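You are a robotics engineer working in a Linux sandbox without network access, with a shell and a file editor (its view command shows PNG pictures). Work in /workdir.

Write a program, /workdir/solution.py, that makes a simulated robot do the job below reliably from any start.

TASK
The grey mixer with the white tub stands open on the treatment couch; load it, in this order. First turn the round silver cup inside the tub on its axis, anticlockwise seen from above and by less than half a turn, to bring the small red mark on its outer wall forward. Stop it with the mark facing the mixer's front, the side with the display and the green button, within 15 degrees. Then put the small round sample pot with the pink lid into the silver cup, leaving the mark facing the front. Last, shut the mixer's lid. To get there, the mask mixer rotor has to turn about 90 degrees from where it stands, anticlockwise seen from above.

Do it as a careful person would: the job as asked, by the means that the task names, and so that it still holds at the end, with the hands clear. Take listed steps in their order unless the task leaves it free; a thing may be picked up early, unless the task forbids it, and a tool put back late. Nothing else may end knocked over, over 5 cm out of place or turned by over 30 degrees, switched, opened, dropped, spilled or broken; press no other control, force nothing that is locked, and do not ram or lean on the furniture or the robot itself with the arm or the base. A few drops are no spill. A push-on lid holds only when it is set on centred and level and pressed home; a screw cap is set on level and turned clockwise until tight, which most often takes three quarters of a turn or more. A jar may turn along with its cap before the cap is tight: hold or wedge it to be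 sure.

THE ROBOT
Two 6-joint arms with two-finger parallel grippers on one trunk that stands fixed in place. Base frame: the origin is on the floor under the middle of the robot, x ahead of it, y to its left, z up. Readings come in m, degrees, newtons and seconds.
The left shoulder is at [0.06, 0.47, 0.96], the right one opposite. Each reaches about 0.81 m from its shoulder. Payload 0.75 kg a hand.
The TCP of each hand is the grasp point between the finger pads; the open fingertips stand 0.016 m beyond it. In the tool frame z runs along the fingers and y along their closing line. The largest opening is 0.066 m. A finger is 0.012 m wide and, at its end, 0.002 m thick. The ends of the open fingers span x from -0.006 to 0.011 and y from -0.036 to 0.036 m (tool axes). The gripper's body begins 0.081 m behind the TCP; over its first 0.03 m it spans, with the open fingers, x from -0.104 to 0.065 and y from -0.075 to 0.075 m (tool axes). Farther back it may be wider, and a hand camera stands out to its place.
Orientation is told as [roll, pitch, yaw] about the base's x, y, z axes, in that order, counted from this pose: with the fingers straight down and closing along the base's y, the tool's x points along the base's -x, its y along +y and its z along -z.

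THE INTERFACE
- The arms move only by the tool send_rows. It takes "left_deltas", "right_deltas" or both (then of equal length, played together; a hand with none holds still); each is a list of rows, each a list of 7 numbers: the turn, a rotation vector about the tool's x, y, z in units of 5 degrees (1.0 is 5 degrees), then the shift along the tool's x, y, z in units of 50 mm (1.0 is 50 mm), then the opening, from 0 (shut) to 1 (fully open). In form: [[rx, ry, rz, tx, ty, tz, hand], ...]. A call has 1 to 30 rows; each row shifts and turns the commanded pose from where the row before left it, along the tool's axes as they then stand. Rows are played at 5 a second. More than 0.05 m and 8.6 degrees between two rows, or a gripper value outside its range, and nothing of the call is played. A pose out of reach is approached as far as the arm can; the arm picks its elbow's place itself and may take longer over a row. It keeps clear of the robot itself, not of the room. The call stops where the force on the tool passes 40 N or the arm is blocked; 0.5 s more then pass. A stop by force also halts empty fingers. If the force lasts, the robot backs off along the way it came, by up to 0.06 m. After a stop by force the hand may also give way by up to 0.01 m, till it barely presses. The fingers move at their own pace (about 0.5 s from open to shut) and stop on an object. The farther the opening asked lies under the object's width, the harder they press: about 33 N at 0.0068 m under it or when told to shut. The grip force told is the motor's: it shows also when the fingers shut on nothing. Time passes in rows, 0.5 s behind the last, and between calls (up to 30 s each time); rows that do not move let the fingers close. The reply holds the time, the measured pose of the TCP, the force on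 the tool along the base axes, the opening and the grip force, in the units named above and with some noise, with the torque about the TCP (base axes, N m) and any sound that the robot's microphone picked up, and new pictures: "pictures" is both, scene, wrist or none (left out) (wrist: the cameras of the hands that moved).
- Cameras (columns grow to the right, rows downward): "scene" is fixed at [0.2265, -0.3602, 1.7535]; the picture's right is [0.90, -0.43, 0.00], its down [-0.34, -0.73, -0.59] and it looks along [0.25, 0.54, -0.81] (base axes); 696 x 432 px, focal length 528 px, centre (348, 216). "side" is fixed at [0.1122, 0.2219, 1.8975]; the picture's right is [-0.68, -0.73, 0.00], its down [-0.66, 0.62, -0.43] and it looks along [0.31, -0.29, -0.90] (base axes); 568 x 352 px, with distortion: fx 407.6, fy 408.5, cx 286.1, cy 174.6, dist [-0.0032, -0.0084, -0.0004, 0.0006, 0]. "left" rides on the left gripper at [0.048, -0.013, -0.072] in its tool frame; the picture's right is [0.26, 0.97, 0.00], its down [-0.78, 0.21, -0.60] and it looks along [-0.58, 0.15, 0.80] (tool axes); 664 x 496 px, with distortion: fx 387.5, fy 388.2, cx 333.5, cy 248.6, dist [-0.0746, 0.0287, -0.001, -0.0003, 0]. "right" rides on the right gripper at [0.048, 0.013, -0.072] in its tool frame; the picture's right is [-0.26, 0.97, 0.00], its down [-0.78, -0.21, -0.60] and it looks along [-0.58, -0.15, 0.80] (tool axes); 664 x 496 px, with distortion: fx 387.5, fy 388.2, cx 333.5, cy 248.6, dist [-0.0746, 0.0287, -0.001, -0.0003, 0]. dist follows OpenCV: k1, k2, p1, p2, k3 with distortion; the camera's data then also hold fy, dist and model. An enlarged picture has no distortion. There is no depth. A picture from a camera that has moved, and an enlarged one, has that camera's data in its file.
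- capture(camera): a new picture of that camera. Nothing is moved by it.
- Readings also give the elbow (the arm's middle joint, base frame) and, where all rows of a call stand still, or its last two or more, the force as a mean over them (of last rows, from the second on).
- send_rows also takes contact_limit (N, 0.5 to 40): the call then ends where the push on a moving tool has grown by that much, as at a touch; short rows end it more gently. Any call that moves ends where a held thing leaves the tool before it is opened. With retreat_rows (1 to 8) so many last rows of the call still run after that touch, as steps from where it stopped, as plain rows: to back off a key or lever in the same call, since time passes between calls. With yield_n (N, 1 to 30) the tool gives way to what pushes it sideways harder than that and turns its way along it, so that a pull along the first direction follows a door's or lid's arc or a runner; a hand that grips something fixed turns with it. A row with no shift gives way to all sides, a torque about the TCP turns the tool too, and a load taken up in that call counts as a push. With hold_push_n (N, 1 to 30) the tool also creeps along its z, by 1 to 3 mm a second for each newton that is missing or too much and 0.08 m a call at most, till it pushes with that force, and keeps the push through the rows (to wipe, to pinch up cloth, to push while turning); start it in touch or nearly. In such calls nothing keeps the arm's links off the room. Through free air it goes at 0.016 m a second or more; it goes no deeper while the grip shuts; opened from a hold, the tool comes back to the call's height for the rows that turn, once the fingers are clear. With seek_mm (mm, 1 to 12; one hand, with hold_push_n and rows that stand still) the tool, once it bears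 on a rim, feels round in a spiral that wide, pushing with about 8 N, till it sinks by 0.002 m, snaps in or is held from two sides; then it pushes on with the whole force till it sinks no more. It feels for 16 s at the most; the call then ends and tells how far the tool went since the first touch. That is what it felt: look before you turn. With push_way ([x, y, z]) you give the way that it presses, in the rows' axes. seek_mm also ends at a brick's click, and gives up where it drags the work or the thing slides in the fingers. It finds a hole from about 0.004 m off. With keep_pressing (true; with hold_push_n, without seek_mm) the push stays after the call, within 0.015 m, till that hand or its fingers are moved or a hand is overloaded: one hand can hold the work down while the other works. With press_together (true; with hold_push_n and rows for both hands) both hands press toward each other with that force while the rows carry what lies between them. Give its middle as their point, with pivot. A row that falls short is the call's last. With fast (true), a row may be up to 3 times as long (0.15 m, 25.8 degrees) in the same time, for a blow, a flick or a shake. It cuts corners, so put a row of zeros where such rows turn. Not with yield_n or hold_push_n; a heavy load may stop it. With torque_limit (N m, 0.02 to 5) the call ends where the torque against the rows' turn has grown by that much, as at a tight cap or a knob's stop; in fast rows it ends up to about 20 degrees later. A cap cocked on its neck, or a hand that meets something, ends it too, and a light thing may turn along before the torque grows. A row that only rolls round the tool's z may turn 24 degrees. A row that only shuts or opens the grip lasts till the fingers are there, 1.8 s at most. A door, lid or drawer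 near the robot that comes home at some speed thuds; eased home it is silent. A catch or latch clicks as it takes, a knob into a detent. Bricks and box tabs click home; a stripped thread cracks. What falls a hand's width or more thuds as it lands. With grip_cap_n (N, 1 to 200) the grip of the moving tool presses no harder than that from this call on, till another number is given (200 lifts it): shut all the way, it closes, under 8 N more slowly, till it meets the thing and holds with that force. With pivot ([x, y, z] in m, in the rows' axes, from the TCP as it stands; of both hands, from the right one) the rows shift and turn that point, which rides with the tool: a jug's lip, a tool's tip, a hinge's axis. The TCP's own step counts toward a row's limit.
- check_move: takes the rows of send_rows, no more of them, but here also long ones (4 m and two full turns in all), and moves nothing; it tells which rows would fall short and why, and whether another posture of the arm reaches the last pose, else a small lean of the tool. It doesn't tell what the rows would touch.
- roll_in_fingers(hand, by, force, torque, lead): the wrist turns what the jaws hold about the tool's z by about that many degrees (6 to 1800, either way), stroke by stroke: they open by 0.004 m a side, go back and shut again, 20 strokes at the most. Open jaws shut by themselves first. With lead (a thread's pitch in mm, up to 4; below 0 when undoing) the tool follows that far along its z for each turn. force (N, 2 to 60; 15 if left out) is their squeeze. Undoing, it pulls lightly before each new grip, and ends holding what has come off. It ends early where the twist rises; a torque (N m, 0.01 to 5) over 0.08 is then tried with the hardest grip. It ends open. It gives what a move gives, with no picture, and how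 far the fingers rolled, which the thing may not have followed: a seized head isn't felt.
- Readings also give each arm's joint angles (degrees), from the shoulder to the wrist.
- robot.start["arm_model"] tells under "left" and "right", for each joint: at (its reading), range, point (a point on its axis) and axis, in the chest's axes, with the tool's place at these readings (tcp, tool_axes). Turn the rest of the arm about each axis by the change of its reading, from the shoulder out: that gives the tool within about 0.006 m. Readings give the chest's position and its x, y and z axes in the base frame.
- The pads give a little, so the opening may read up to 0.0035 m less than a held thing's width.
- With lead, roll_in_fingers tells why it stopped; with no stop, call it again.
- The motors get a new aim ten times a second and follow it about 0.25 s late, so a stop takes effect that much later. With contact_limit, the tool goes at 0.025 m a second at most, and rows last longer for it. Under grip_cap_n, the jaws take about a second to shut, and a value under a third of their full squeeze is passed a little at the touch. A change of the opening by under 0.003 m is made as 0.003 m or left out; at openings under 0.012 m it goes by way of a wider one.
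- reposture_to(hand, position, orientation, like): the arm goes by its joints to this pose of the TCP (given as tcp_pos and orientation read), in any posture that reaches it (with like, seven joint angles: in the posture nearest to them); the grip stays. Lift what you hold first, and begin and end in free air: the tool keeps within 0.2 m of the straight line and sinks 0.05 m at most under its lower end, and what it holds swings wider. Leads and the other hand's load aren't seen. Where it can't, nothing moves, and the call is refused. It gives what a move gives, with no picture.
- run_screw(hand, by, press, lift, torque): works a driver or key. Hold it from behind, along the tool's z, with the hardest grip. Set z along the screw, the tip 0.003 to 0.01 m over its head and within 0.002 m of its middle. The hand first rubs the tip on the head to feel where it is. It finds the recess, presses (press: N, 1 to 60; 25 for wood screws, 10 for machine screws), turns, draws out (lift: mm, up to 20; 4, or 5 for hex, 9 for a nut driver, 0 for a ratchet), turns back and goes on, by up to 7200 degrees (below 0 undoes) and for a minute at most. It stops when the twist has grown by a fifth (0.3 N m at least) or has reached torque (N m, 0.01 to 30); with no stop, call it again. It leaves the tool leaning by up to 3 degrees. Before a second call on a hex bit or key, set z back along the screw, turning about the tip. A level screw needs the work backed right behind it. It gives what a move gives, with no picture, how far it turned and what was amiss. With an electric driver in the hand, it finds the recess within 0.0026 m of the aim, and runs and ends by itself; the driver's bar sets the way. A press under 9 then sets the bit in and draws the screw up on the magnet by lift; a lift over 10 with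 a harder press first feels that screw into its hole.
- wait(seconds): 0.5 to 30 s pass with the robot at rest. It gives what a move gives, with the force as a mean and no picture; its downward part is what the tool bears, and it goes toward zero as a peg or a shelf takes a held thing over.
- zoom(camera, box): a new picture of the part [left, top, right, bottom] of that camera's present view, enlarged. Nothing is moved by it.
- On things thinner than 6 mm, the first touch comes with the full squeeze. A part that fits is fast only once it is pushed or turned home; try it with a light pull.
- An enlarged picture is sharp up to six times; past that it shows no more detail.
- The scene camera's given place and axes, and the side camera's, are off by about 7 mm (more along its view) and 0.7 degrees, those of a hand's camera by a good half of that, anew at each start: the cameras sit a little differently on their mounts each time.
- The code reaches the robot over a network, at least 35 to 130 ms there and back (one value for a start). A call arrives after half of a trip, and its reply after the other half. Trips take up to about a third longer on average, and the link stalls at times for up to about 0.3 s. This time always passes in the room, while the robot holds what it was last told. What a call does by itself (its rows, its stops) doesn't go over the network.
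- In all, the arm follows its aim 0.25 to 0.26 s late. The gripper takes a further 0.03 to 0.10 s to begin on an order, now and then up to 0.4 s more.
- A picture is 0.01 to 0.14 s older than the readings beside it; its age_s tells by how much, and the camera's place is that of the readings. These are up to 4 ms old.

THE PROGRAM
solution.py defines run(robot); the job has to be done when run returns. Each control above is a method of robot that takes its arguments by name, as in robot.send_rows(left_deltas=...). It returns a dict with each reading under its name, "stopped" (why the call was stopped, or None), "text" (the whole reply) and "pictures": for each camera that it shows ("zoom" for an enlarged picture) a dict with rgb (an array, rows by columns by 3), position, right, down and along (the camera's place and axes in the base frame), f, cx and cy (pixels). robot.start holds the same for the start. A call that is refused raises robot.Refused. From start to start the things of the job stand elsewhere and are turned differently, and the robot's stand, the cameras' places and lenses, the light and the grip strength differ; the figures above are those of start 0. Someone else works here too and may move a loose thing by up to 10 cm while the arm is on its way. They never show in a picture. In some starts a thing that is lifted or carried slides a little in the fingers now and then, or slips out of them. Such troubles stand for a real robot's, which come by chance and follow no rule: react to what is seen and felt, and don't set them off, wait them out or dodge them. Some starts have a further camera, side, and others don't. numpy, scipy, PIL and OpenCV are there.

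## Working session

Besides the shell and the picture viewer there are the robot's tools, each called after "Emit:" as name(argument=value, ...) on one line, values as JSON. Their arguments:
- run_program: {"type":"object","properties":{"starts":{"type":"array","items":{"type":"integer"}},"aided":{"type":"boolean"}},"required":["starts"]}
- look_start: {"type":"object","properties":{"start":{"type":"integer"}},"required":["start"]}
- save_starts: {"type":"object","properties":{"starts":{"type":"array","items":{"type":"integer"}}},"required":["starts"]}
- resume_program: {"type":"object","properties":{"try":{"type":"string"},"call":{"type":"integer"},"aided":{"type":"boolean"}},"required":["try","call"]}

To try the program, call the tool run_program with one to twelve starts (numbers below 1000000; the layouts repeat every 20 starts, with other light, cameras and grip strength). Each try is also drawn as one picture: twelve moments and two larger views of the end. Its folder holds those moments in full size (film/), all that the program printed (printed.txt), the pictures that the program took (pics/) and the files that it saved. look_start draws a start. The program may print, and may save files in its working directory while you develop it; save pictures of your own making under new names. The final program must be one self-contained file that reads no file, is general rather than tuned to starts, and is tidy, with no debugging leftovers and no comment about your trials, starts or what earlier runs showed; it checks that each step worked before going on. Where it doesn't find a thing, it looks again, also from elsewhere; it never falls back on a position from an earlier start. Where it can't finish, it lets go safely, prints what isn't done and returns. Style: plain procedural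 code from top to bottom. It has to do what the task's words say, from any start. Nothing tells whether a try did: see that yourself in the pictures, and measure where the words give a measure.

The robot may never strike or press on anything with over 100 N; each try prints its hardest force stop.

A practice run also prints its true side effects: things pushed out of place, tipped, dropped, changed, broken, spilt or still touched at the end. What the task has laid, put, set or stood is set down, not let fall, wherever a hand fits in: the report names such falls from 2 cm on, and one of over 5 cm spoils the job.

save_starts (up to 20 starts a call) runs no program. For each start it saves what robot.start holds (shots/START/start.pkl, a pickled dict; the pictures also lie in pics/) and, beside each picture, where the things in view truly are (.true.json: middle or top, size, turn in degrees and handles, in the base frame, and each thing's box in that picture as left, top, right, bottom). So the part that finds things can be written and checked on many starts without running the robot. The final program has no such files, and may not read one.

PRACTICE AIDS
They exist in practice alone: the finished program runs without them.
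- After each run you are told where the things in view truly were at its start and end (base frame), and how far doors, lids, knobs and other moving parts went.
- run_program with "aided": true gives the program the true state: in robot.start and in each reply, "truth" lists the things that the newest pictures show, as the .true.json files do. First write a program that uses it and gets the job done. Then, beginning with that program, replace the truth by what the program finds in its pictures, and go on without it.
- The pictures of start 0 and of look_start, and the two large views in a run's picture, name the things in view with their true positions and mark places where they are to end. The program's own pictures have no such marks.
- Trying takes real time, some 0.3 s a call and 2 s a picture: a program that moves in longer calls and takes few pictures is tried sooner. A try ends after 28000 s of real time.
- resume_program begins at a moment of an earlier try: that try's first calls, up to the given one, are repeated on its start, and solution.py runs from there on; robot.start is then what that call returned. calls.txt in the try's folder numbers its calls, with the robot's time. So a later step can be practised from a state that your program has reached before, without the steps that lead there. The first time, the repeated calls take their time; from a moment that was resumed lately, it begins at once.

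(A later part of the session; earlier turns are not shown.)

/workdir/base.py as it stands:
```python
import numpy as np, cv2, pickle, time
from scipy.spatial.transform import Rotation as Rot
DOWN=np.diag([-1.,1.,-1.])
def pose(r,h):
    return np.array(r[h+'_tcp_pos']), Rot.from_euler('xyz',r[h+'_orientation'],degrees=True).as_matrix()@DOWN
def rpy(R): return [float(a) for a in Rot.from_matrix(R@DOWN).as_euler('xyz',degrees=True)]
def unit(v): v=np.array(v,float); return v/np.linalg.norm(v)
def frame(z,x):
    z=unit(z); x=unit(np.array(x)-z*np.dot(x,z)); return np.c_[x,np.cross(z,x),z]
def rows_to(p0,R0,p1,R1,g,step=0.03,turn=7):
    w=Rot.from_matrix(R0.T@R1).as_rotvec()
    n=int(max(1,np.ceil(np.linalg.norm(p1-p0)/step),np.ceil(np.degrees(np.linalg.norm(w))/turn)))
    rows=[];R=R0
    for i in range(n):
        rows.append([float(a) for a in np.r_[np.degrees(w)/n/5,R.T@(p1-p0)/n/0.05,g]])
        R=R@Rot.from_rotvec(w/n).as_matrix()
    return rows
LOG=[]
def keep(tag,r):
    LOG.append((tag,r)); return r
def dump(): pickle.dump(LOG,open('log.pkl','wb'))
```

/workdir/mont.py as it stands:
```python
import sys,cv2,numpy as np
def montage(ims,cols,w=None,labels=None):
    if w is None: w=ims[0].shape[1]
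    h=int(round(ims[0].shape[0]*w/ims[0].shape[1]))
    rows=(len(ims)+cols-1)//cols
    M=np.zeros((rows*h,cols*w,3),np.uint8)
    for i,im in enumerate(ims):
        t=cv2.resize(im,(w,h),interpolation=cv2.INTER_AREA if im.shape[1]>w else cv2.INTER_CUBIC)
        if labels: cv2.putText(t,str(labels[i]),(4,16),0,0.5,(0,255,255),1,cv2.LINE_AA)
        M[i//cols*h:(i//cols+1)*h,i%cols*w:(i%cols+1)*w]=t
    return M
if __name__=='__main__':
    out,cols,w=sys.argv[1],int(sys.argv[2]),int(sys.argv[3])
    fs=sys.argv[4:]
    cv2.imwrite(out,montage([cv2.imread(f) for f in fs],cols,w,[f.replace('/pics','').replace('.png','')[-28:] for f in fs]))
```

View /workdir/v/a.png

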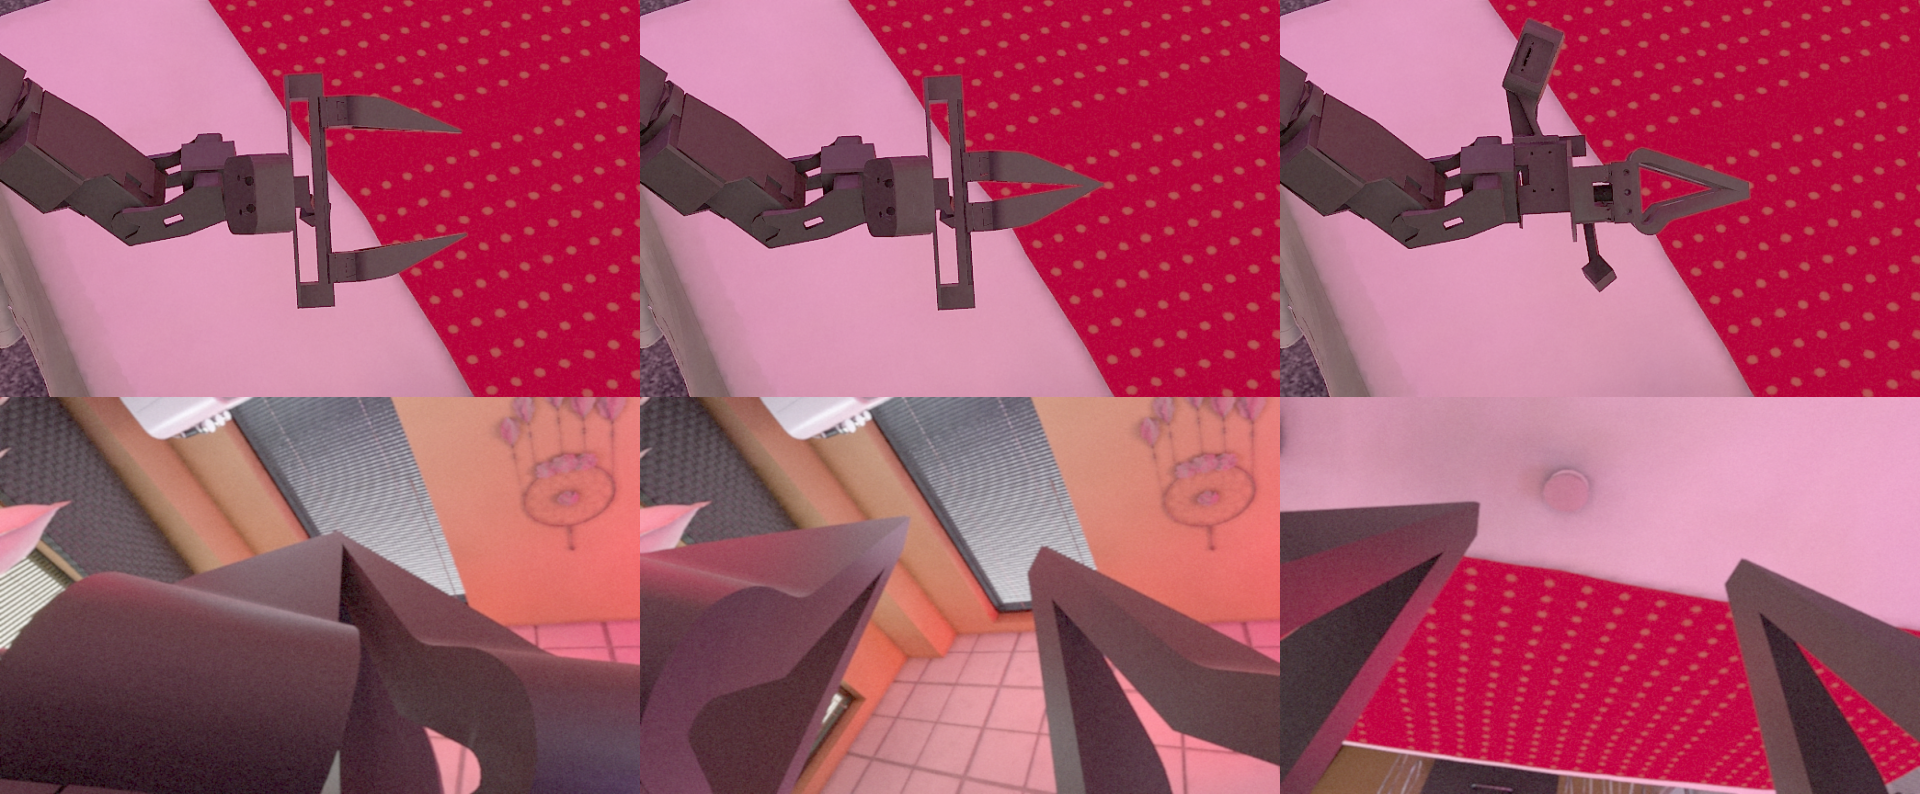

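```bash
cd /workdir; cat > e2.py <<'E'
def run(robot):
    s=robot.start
    T={t['name']:t for t in s['truth']}
    c=np.array(T['mask mixer rotor']['pivot']); c[2]=0
    a=np.radians(T['mask mixer rotor cup']['yaw']-90)
    M=Rot.from_euler('z',a).as_matrix()
    h='left' if c[1]>0 else 'right'
    p,R=pose(s,h); cam=s['pictures'][h]
    cp=R.T@(cam['position']-p); cR=R.T@np.c_[cam['right'],cam['down'],cam['along']]
    print(cp,cR)
    def view(tag,eye,tgt,down,zoom=None):
        eye=c+M@np.array(eye); tgt=c+M@np.array(tgt)
        z=unit(tgt-eye); y=M@np.array(down,float); y=unit(y-z*(y@z))
        C=np.c_[np.cross(y,z),y,z]@Rot.from_euler('x',-8,degrees=True).as_matrix()
        R=C@cR.T; p=eye-R@cp
        try: r=robot.reposture_to(hand=h,position=[float(x) for x in p],orientation=rpy(R))
        except robot.Refused as e: print(tag,e); return
        robot.wait(seconds=0.5)
        r=keep(tag,robot.capture(camera=h)); print(tag,np.round(p,3),np.round(rpy(R)))
        if zoom: keep(tag+'z',robot.zoom(camera=h,box=zoom))
    view('top',[-0.04,0,1.2],[0,0,0.85],[1,0,0],[184,80,484,304])
    view('topl',[-0.02,0.10,1.18],[0,0,0.85],[0.5,-1,0],[184,80,484,304])
    view('front',[-0.2,0.0,1.15],[0,0,0.88],[1,0,0],[134,50,534,350])
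    view('left',[-0.03,0.3,1.1],[-0.02,0,0.88],[0,-1,0],[134,50,534,350])
    view('left2',[0.0,0.36,0.98],[0.0,0,0.9],[0,-1,-1],[134,20,534,320])
    pp=M.T@(np.array(T['sample pot of cream']['centre'])-c)
    view('pot',pp+[0,0.08,0.2],pp,[0,-1,0],[284,157,384,232])
    for n in ('scene','side'):
        b=[t for t in robot.capture(camera=n)['truth'] if t['name']=='mask mixer rotor']
    dump()
E
cat base.py e2.py > solution.py
```

```text
(no output)
```

Emit:
run_program(starts=[10], aided=true)

```text
start 10: the program ran to its end; ended at 16 s after 23 calls; force stops 0; side effects: none; picture: runs/003_start10/film.png
truly, at the start (base frame, m): mask mixer rotor middle [0.347, 0.276, 0.813], turned to 180.0 degrees (shut 0.0, open 360.0); sample pot of cream middle [0.267, 0.376, 0.749], turned -112.0 degrees; mask mixer rotor cup top [0.347, 0.276, 0.802], turned 135.0 degrees; mask mixer lid middle [0.402, 0.331, 0.98], turned to 85.0 degrees (shut 0.0, open 100.0); mask mixer middle [0.327, 0.256, 0.815], turned -45.0 degrees; mask mixer start button middle [0.291, 0.153, 0.785], slid to -0.0 (shut 0.0, open 0.003)
truly, at the end (base frame, m): mask mixer rotor middle [0.347, 0.276, 0.813], turned to 180.0 degrees (shut 0.0, open 360.0); sample pot of cream middle [0.267, 0.376, 0.749], turned -112.0 degrees; mask mixer rotor cup top [0.347, 0.276, 0.802], turned 135.0 degrees; mask mixer lid middle [0.402, 0.331, 0.98], turned to 85.0 degrees (shut 0.0, open 100.0); mask mixer middle [0.327, 0.256, 0.815], turned -45.0 degrees; mask mixer plug middle [0.468, 0.338, 0.765], turned -50.0 degrees; mask mixer start button middle [0.291, 0.153, 0.785], slid to -0.0 (shut 0.0, open 0.003); red light mat middle [0.453, 0.624, 0.74],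 its own corners [[-0.221, 0.995, 0.632], [0.843, -0.074, 0.822], [1.117, 0.197, 0.827], [0.061, 1.277, 0.631]], 87% lying open; pair of eye shields middle [0.448, 0.066, 0.748], turned -45.0 degrees
truly, parts that move: mask mixer rotor turns from 0 (shut) to 360 (open) degrees: 180 at the start, 180 to 180 on the way, 180 at the end; mask mixer lid turns from 0 (shut) to 100 (open) degrees: 85 at the start, 85 to 85 on the way, 85 at the end; mask mixer start button slides from 0 (shut) to 3 (open) mm: -0 at the start, -0 to -0 on the way, -0 at the end
[ 0.04848413 -0.01227826 -0.07245077] [[ 0.25613015 -0.77518947 -0.57743284]
 [ 0.96666735  0.20633337  0.15180182]
 [ 0.00153658 -0.59700046  0.80216763]]
top [0.332 0.261 1.114] [-6. 21. 29.]
topl [0.292 0.315 1.099] [ -8.  10. -34.]
front [0.248 0.176 1.085] [ 2. -8. 30.]
left [0.169 0.414 1.056] [ 10. -23. -62.]
left2 it found no way there; nothing moved
pot [0.239 0.403 0.871] [ -2.   7. -60.]
```

```bash
cd /workdir; cat > show.py <<'E'
import sys,pickle,cv2,numpy as np
from mont import montage
L=pickle.load(open(sys.argv[1]+'/log.pkl','rb'))
cols,w=int(sys.argv[2]),int(sys.argv[3]); tags=sys.argv[4:]
ims=[];lab=[]
for t,r in L:
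    if tags and t not in tags: continue
    for n,p in r.get('pictures',{}).items():
        ims.append((255*(p['rgb'][...,::-1]/255.)**0.75).astype(np.uint8));lab.append(t+':'+n)
print(lab)
cv2.imwrite('v/a.png',montage(ims,cols,w,lab))
E
python3 show.py runs/003_start10 3 664 topz toplz frontz leftz potz pot
```

```text
['topz:zoom', 'toplz:zoom', 'frontz:zoom', 'leftz:zoom', 'pot:left', 'potz:zoom']
```

View /workdir/v/a.png

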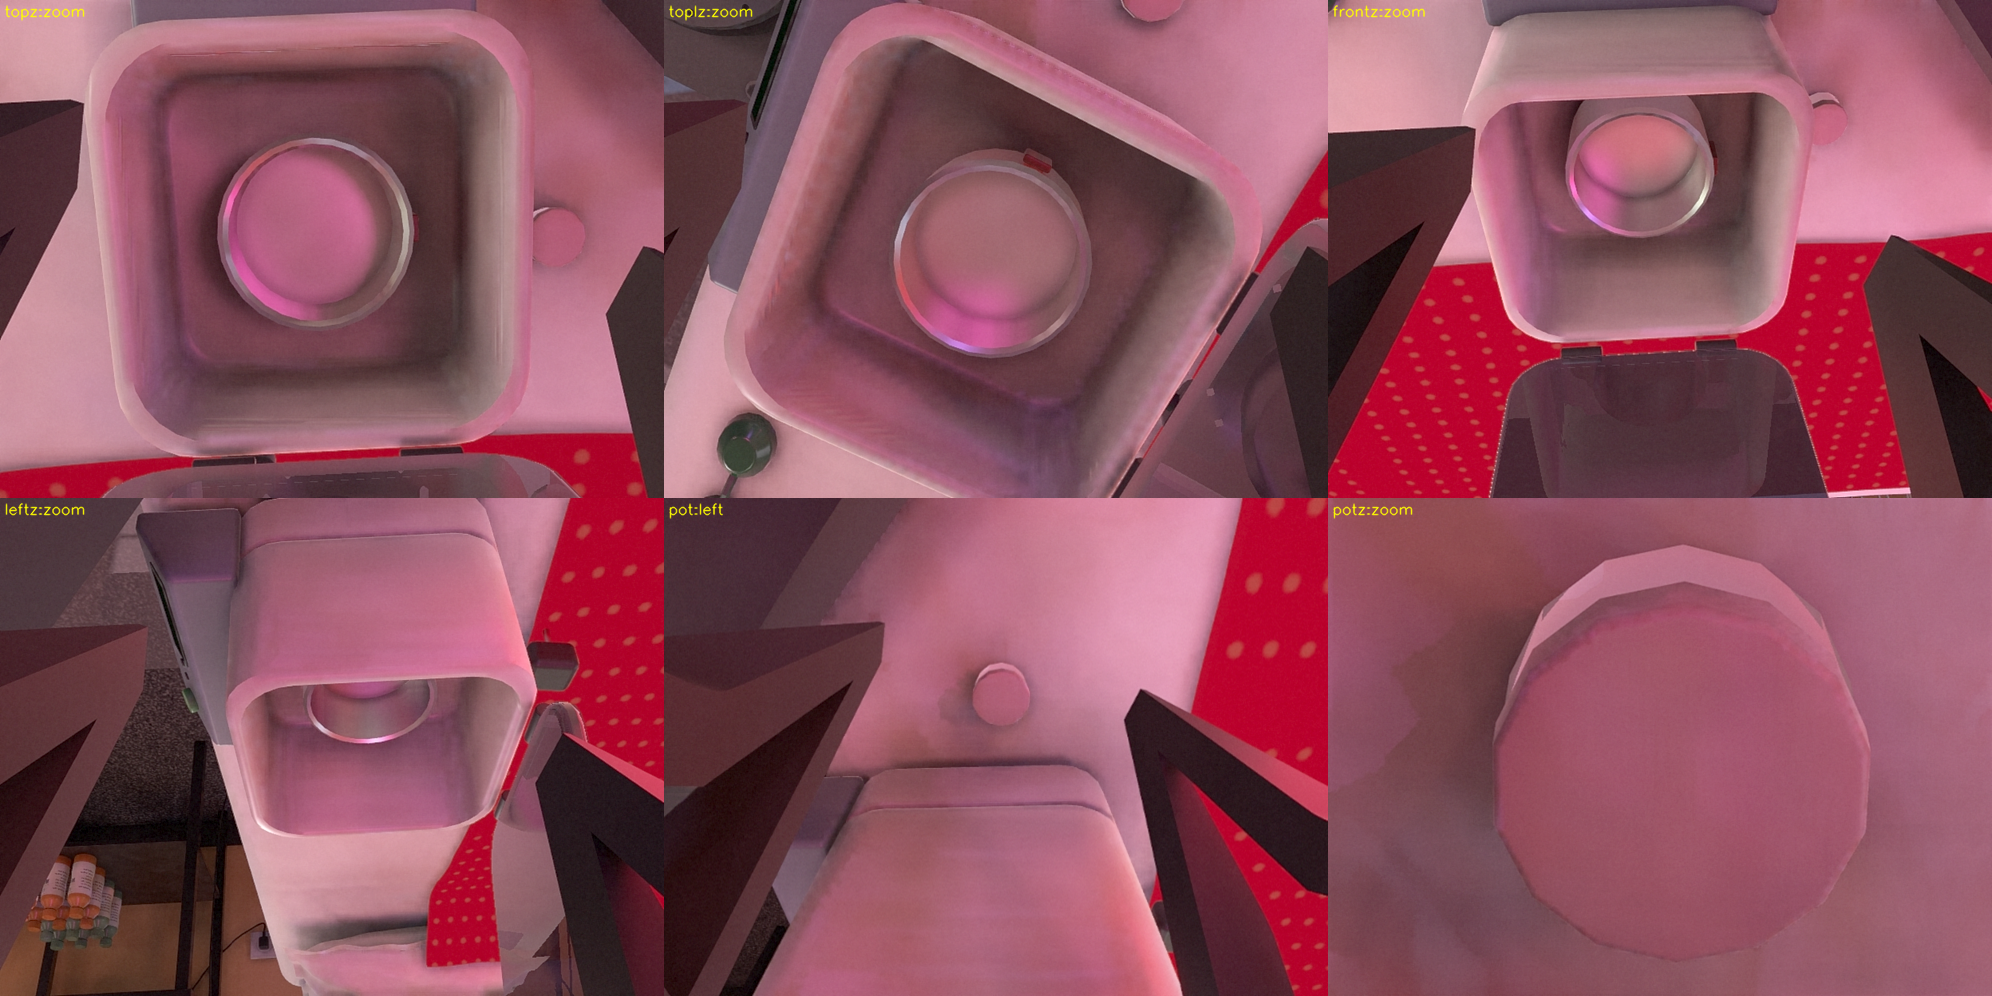

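```bash
cd /workdir; cat > dev.py <<'E'
import numpy as np, cv2, pickle, json
from scipy.spatial.transform import Rotation as Rot
from scipy.optimize import least_squares
from scipy import ndimage as ndi
from mont import montage
from base import pose,rpy,unit,frame,DOWN
def load(run): return pickle.load(open(run+'/log.pkl','rb'))
def truthM(truth):
    T={t['name']:t for t in truth}
    c=np.array(T['mask mixer rotor']['pivot']); c[2]=0
    ax=T['mask mixer lid']['axis']
    M=np.eye(4); M[:3,:3]=Rot.from_euler('z',np.round(np.degrees(np.arctan2(ax[1],ax[0]))-90),degrees=True).as_matrix(); M[:3,3]=c
    return M
def camT(p):
    T=np.eye(4); T[:3,:3]=Rot.from_matrix(np.c_[p['right'],p['down'],p['along']]).as_matrix(); T[:3,3]=p['position']; return T
def flat(p):
    if 'dist' not in p: return p['rgb']
    K=np.array([[p['f'],0,p['cx']],[0,p['fy'],p['cy']],[0,0,1]]);K2=K.copy();K2[1,1]=p['f']
    return cv2.undistort(p['rgb'],K,np.array(p['dist']),None,K2)
def proj(p,T,P):
    q=(P-T[:3,3])@T[:3,:3]
    return np.stack([p['cx']+p['f']*q[...,0]/q[...,2],p['cy']+p['f']*q[...,1]/q[...,2]],-1)
def rsq(h,r,n=64,hv=None):
    hv=hv or h
    out=[]
    for k,(sx,sy) in enumerate([(1,1),(-1,1),(-1,-1),(1,-1)]):
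        a=np.radians(90*k+np.linspace(0,90,7))
        arc=np.c_[sx*(h-r)+r*np.cos(a),sy*(hv-r)+r*np.sin(a)]
        out.append(arc)
    res=[]
    for k in range(4):
        res.append(out[k]); a,b=out[k][-1],out[(k+1)%4][0]
        res.append(a+(b-a)*np.linspace(0,1,12)[1:-1,None])
    return np.vstack(res)
def circ(r,n=48):
    a=np.arange(n)*2*np.pi/n; return r*np.c_[np.cos(a),np.sin(a)]
def atz(c,z): return np.c_[c,np.full(len(c),z)]
def gam(im,g=0.75): return (255*(im[...,::-1]/255.)**g).astype(np.uint8).copy()
E
cat > fit0.py <<'E'
from dev import *
L=dict(load('runs/003_start10'))
M=truthM(L['top']['truth'])
# hand-picked points on edges (zoom pictures): inner rim, outer rim, cup rim outer
pts={
'topz':dict(inner=[(107,200),(115,290),(300,41),(400,38),(517,200),(515,300),(300,436),(400,431)],outer=[(90,150),(105,320),(300,15),(420,11),(532,200),(530,330),(300,455),(420,448)],cup=[(218,232),(414,232),(316,139),(316,328)]),
}
ims=[]
for tag in ['topz','toplz','frontz','leftz']:
    p=L[tag]['pictures']['zoom'];T=np.linalg.inv(M)@camT(p)
    im=gam(p['rgb'])
    for c in [atz(rsq(.08,.028),.89),atz(rsq(.072,.02),.89),atz(circ(.04),.84),atz(circ(.036),.802)]:
        cv2.polylines(im,[np.int32(proj(p,T,c)*8)],True,(0,255,0),1,cv2.LINE_AA,3)
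    ims.append(im); print(tag,p['f'],p['cx'],p['cy'],T[:3,3])
cv2.imwrite('v/a.png',montage(ims,2,664))
E
python3 fit0.py
```

```text
topz 838.9 330.5 374.4 [-3.99515331e-02  7.07106781e-05  1.19950000e+00]
toplz 838.9 330.5 374.4 [-0.0178898   0.09411591  1.173     ]
frontz 622.7 330.8 330.0 [-0.19876772  0.00162635  1.1452    ]
leftz 622.7 330.8 330.0 [-0.03012275  0.30052038  1.1004    ]
```

View /workdir/v/a.png

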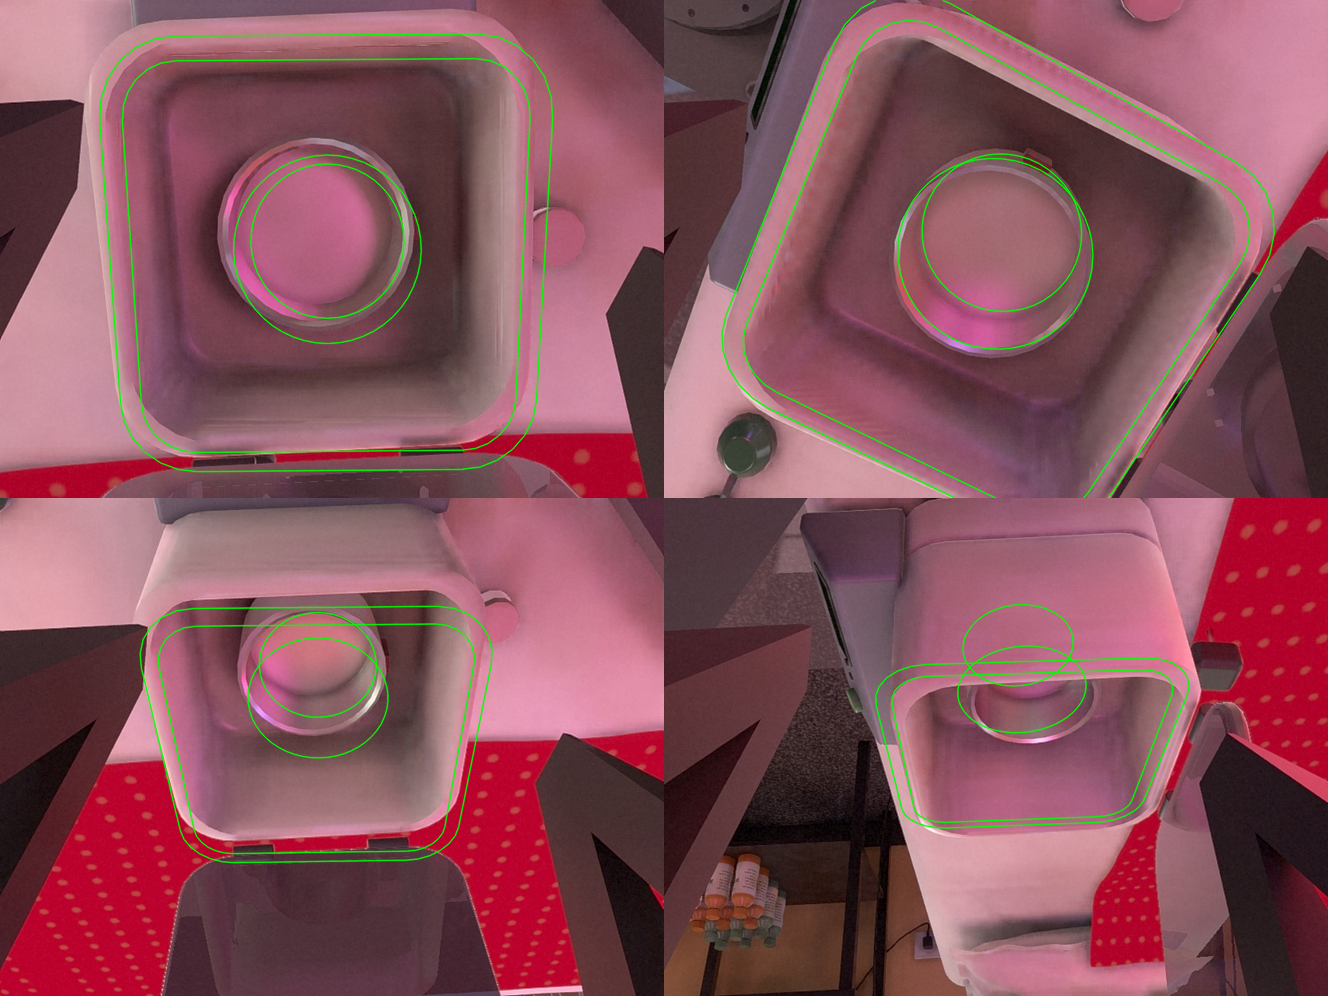

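```bash
cd /workdir; cat > e3.py <<'E'
def run(robot):
    s=robot.start
    T={t['name']:t for t in s['truth']}
    c=np.array(T['mask mixer rotor']['pivot']); c[2]=0
    a=np.radians(T['mask mixer rotor cup']['yaw']-90)
    M=Rot.from_euler('z',a).as_matrix()
    h='left' if c[1]>0 else 'right'
    keep('start',s)
    def zoomat(n,tag,P,size):
        cam=s['pictures'][n]; d=P-cam['position']; z=d@cam['along']
        u=cam['cx']+cam['f']*(d@cam['right'])/z; v=cam['cy']+cam['f']*(d@cam['down'])/z; w=size*cam['f']/z
        H,W=cam['rgb'].shape[:2]
        keep(tag,robot.zoom(camera=n,box=[int(max(0,u-w)),int(max(0,v-w)),int(min(W,u+w)),int(min(H,v+w))]))
    for n in ('scene','side'):
        if n in s['pictures']: zoomat(n,n,c+[0,0,0.89],0.2)
    p,R=pose(s,h); cam=s['pictures'][h]
    cp=R.T@(cam['position']-p); cR=R.T@np.c_[cam['right'],cam['down'],cam['along']]
    def view(tag,eye,tgt,down,zoom=None):
        eye=c+M@np.array(eye); tgt=c+M@np.array(tgt)
        z=unit(tgt-eye); y=M@np.array(down,float); y=unit(y-z*(y@z))
        C=np.c_[np.cross(y,z),y,z]@Rot.from_euler('x',-8,degrees=True).as_matrix()
        R=C@cR.T; p=eye-R@cp
        try: r=robot.reposture_to(hand=h,position=[float(x) for x in p],orientation=rpy(R))
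        except robot.Refused as e: print(tag,e); return
        robot.wait(seconds=0.5)
        keep(tag,robot.zoom(camera=h,box=zoom))
    sg=1 if h=='left' else -1
    view('front',[-0.2,0.0,1.25],[0,0,0.9],[1,0,0],[134,50,534,350])
    view('diag',[-0.2,0.2*sg,1.2],[0,0,0.88],[1,-sg,0],[104,20,564,380])
    view('side',[0.0,0.33*sg,1.2],[0,0,0.9],[0,-sg,0],[104,20,564,380])
    view('sidel',[0.07,0.3*sg,1.12],[0.07,0,0.98],[0,-sg,0],[134,50,534,350])
    dump()
E
cat base.py e3.py > solution.py
```

```text
(no output)
```

Emit:
run_program(starts=[2,14], aided=true)

```text
start 2: the program ran to its end; ended at 11 s after 14 calls; force stops 0; side effects: none; picture: runs/004_start2/film.png
truly, at the start (base frame, m): mask mixer rotor middle [0.39, -0.15, 0.813], turned to 180.0 degrees (shut 0.0, open 360.0); sample pot of cream middle [0.387, 0.066, 0.749], turned 32.0 degrees; mask mixer rotor cup top [0.39, -0.15, 0.802], turned 90.0 degrees; mask mixer lid middle [0.468, -0.15, 0.98], turned to 85.0 degrees (shut 0.0, open 100.0); mask mixer start button middle [0.264, -0.198, 0.785], slid to -0.0 (shut 0.0, open 0.003); mask mixer middle [0.362, -0.15, 0.815], turned -90.0 degrees
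truly, at the end (base frame, m): mask mixer rotor middle [0.39, -0.15, 0.813], turned to 180.0 degrees (shut 0.0, open 360.0); sample pot of cream middle [0.387, 0.066, 0.749], turned 32.0 degrees; mask mixer rotor cup top [0.39, -0.15, 0.802], turned 90.0 degrees; mask mixer lid middle [0.468, -0.15, 0.98], turned to 85.0 degrees (shut 0.0, open 100.0); mask mixer plug middle [0.52, -0.192, 0.765], turned -95.0 degrees; pair of eye shields middle [0.312, -0.37, 0.748], turned -90.0 degrees; mask mixer middle [0.362, -0.15, 0.815], turned -90.0 degrees; mask mixer cord middle [0.475, -0.182, 0.754]; mask mixer start button middle [0.264, -0.198, 0.785], slid to -0.0 (shut 0.0, open 0.003)
truly, parts that move: mask mixer rotor turns from 0 (shut) to 360 (open) degrees: 180 at the start, 180 to 180 on the way, 180 at the end; mask mixer lid turns from 0 (shut) to 100 (open) degrees: 85 at the start, 85 to 85 on the way, 85 at the end; mask mixer start button slides from 0 (shut) to 3 (open) mm: -0 at the start, -0 to -0 on the way, -0 at the end

start 14: the program ran to its end; ended at 11 s after 14 calls; force stops 0; side effects: none; picture: runs/004_start14/film.png
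truly, at the start (base frame, m): mask mixer rotor middle [0.49, -0.15, 0.813], turned to 180.0 degrees (shut 0.0, open 360.0); sample pot of cream middle [0.48, 0.13, 0.749], turned 61.0 degrees; mask mixer rotor cup top [0.49, -0.15, 0.802], turned 90.0 degrees; mask mixer lid middle [0.568, -0.15, 0.98], turned to 85.0 degrees (shut 0.0, open 100.0); mask mixer start button middle [0.364, -0.198, 0.785], slid to -0.0 (shut 0.0, open 0.003)
truly, at the end (base frame, m): mask mixer rotor middle [0.49, -0.15, 0.813], turned to 180.0 degrees (shut 0.0, open 360.0); sample pot of cream middle [0.48, 0.13, 0.749], turned 61.0 degrees; mask mixer rotor cup top [0.49, -0.15, 0.802], turned 90.0 degrees; mask mixer lid middle [0.568, -0.15, 0.98], turned to 85.0 degrees (shut 0.0, open 100.0); pair of eye shields middle [0.54, -0.37, 0.748], turned -90.0 degrees; mask mixer middle [0.463, -0.15, 0.815], turned -90.0 degrees; mask mixer cord middle [0.575, -0.182, 0.754]; mask mixer start button middle [0.364, -0.198, 0.785], slid to -0.0 (shut 0.0, open 0.003)
truly, parts that move: mask mixer rotor turns from 0 (shut) to 360 (open) degrees: 180 at the start, 180 to 180 on the way, 180 at the end; mask mixer lid turns from 0 (shut) to 100 (open) degrees: 85 at the start, 85 to 85 on the way, 85 at the end; mask mixer start button slides from 0 (shut) to 3 (open) mm: -0 at the start, -0 to -0 on the way, -0 at the end
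```

```bash
cd /workdir; python3 - <<'E'
from dev import *
A=dict(load('runs/004_start2'));B=dict(load('runs/004_start14'))
ims=[gam(X[t]['pictures']['zoom']['rgb']) for X,t in [(A,'front'),(A,'diag'),(A,'sidel'),(B,'side'),(A,'scene'),(B,'scene')]]
ims=[cv2.copyMakeBorder(i,0,496-i.shape[0],0,696-i.shape[1],0) for i in ims]
cv2.imwrite('v/a.png',montage(ims,3,696)[:,:])
E
```

```text
Traceback (most recent call last):
  File "<stdin>", line 4, in <module>
cv2.error: OpenCV(4.12.0) /io/opencv/modules/core/src/copy.cpp:1160: error: (-215:Assertion failed) top >= 0 && bottom >= 0 && left >= 0 && right >= 0 && _src.dims() <= 2 in function 'copyMakeBorder'
```

View /workdir/v/a.png

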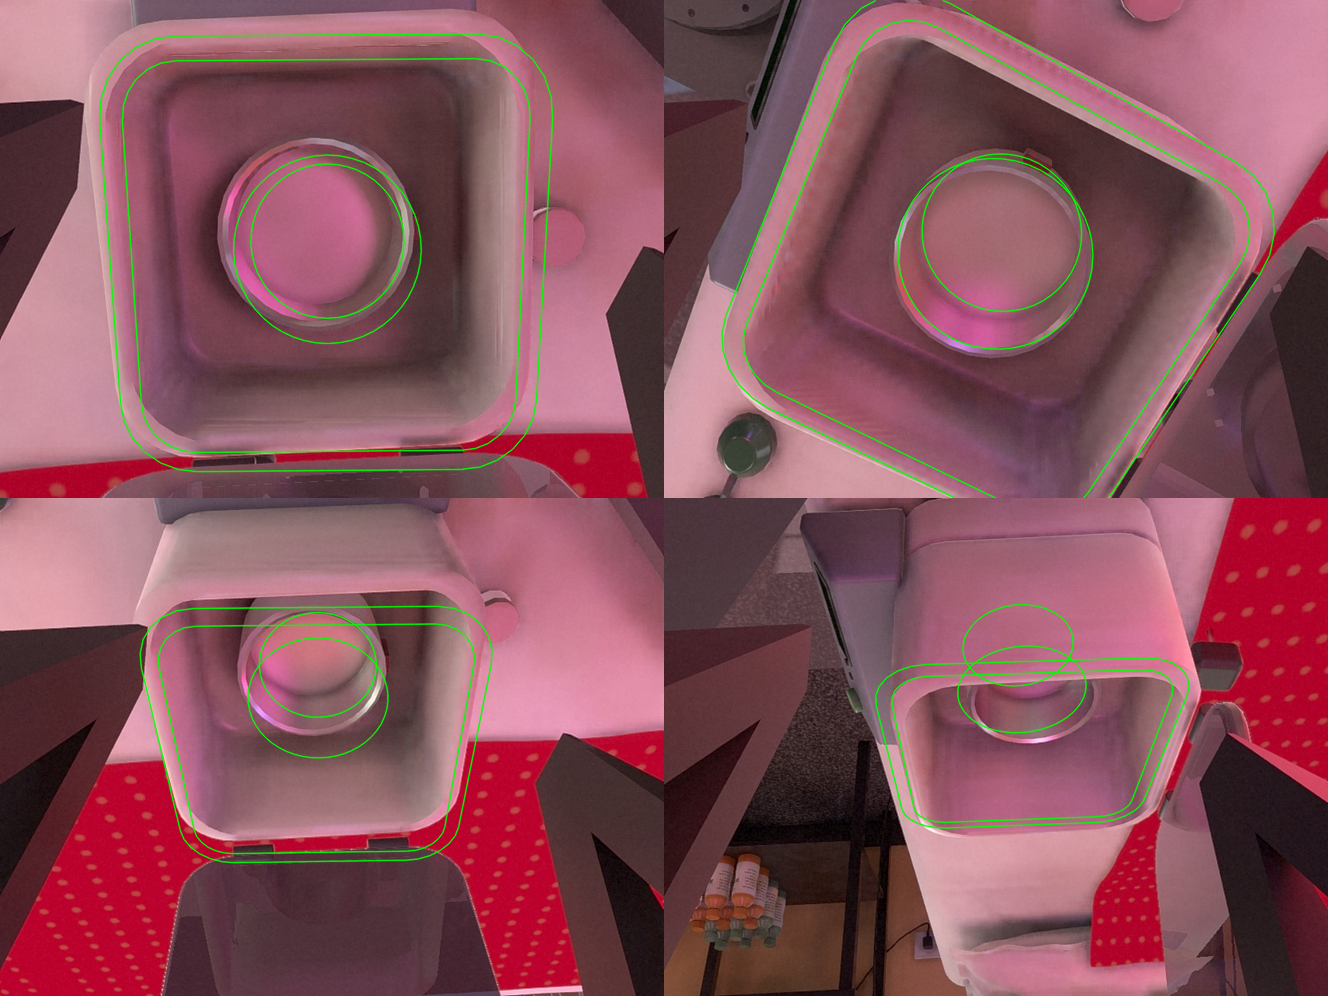

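```bash
cd /workdir; cat > mont.py <<'E'
import sys,cv2,numpy as np
def montage(ims,cols,w=None,labels=None,h=None):
    if w is None: w=ims[0].shape[1]
    if h is None: h=int(round(ims[0].shape[0]*w/ims[0].shape[1]))
    rows=(len(ims)+cols-1)//cols
    M=np.zeros((rows*h,cols*w,3),np.uint8)
    for i,im in enumerate(ims):
        s=min(w/im.shape[1],h/im.shape[0])
        t=cv2.resize(im,(min(w,int(round(im.shape[1]*s))),min(h,int(round(im.shape[0]*s)))),interpolation=cv2.INTER_AREA if s<1 else cv2.INTER_CUBIC)
        if labels: cv2.putText(t,str(labels[i]),(4,16),0,0.5,(0,255,255),1,cv2.LINE_AA)
        M[i//cols*h:i//cols*h+t.shape[0],i%cols*w:i%cols*w+t.shape[1]]=t
    return M
if __name__=='__main__':
    out,cols,w=sys.argv[1],int(sys.argv[2]),int(sys.argv[3])
    fs=sys.argv[4:]
    cv2.imwrite(out,montage([cv2.imread(f) for f in fs],cols,w,[f.replace('/pics','').replace('.png','')[-28:] for f in fs]))
E
python3 - <<'E'
from dev import *
A=dict(load('runs/004_start2'));B=dict(load('runs/004_start14'))
ims=[gam(X[t]['pictures']['zoom']['rgb']) for X,t in [(A,'front'),(A,'diag'),(A,'sidel'),(B,'side'),(A,'scene'),(B,'scene')]]
print([i.shape for i in ims])
for X in (A,B):
  print({k:(v['rgb'].shape,v['f']) for k,v in X['start']['pictures'].items()})
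cv2.imwrite('v/a.png',montage(ims,3,640,h=480))
E
```

```text
[(498, 664, 3), (498, 664, 3), (498, 664, 3), (498, 664, 3), (432, 696, 3), (432, 696, 3)]
{'scene': ((432, 696, 3), 593.5), 'right': ((496, 664, 3), 387.5), 'left': ((496, 664, 3), 387.5), 'side': ((352, 568, 3), 441.2)}
{'scene': ((432, 696, 3), 478.7), 'right': ((496, 664, 3), 387.5), 'left': ((496, 664, 3), 387.5), 'side': ((352, 568, 3), 404.3)}
```

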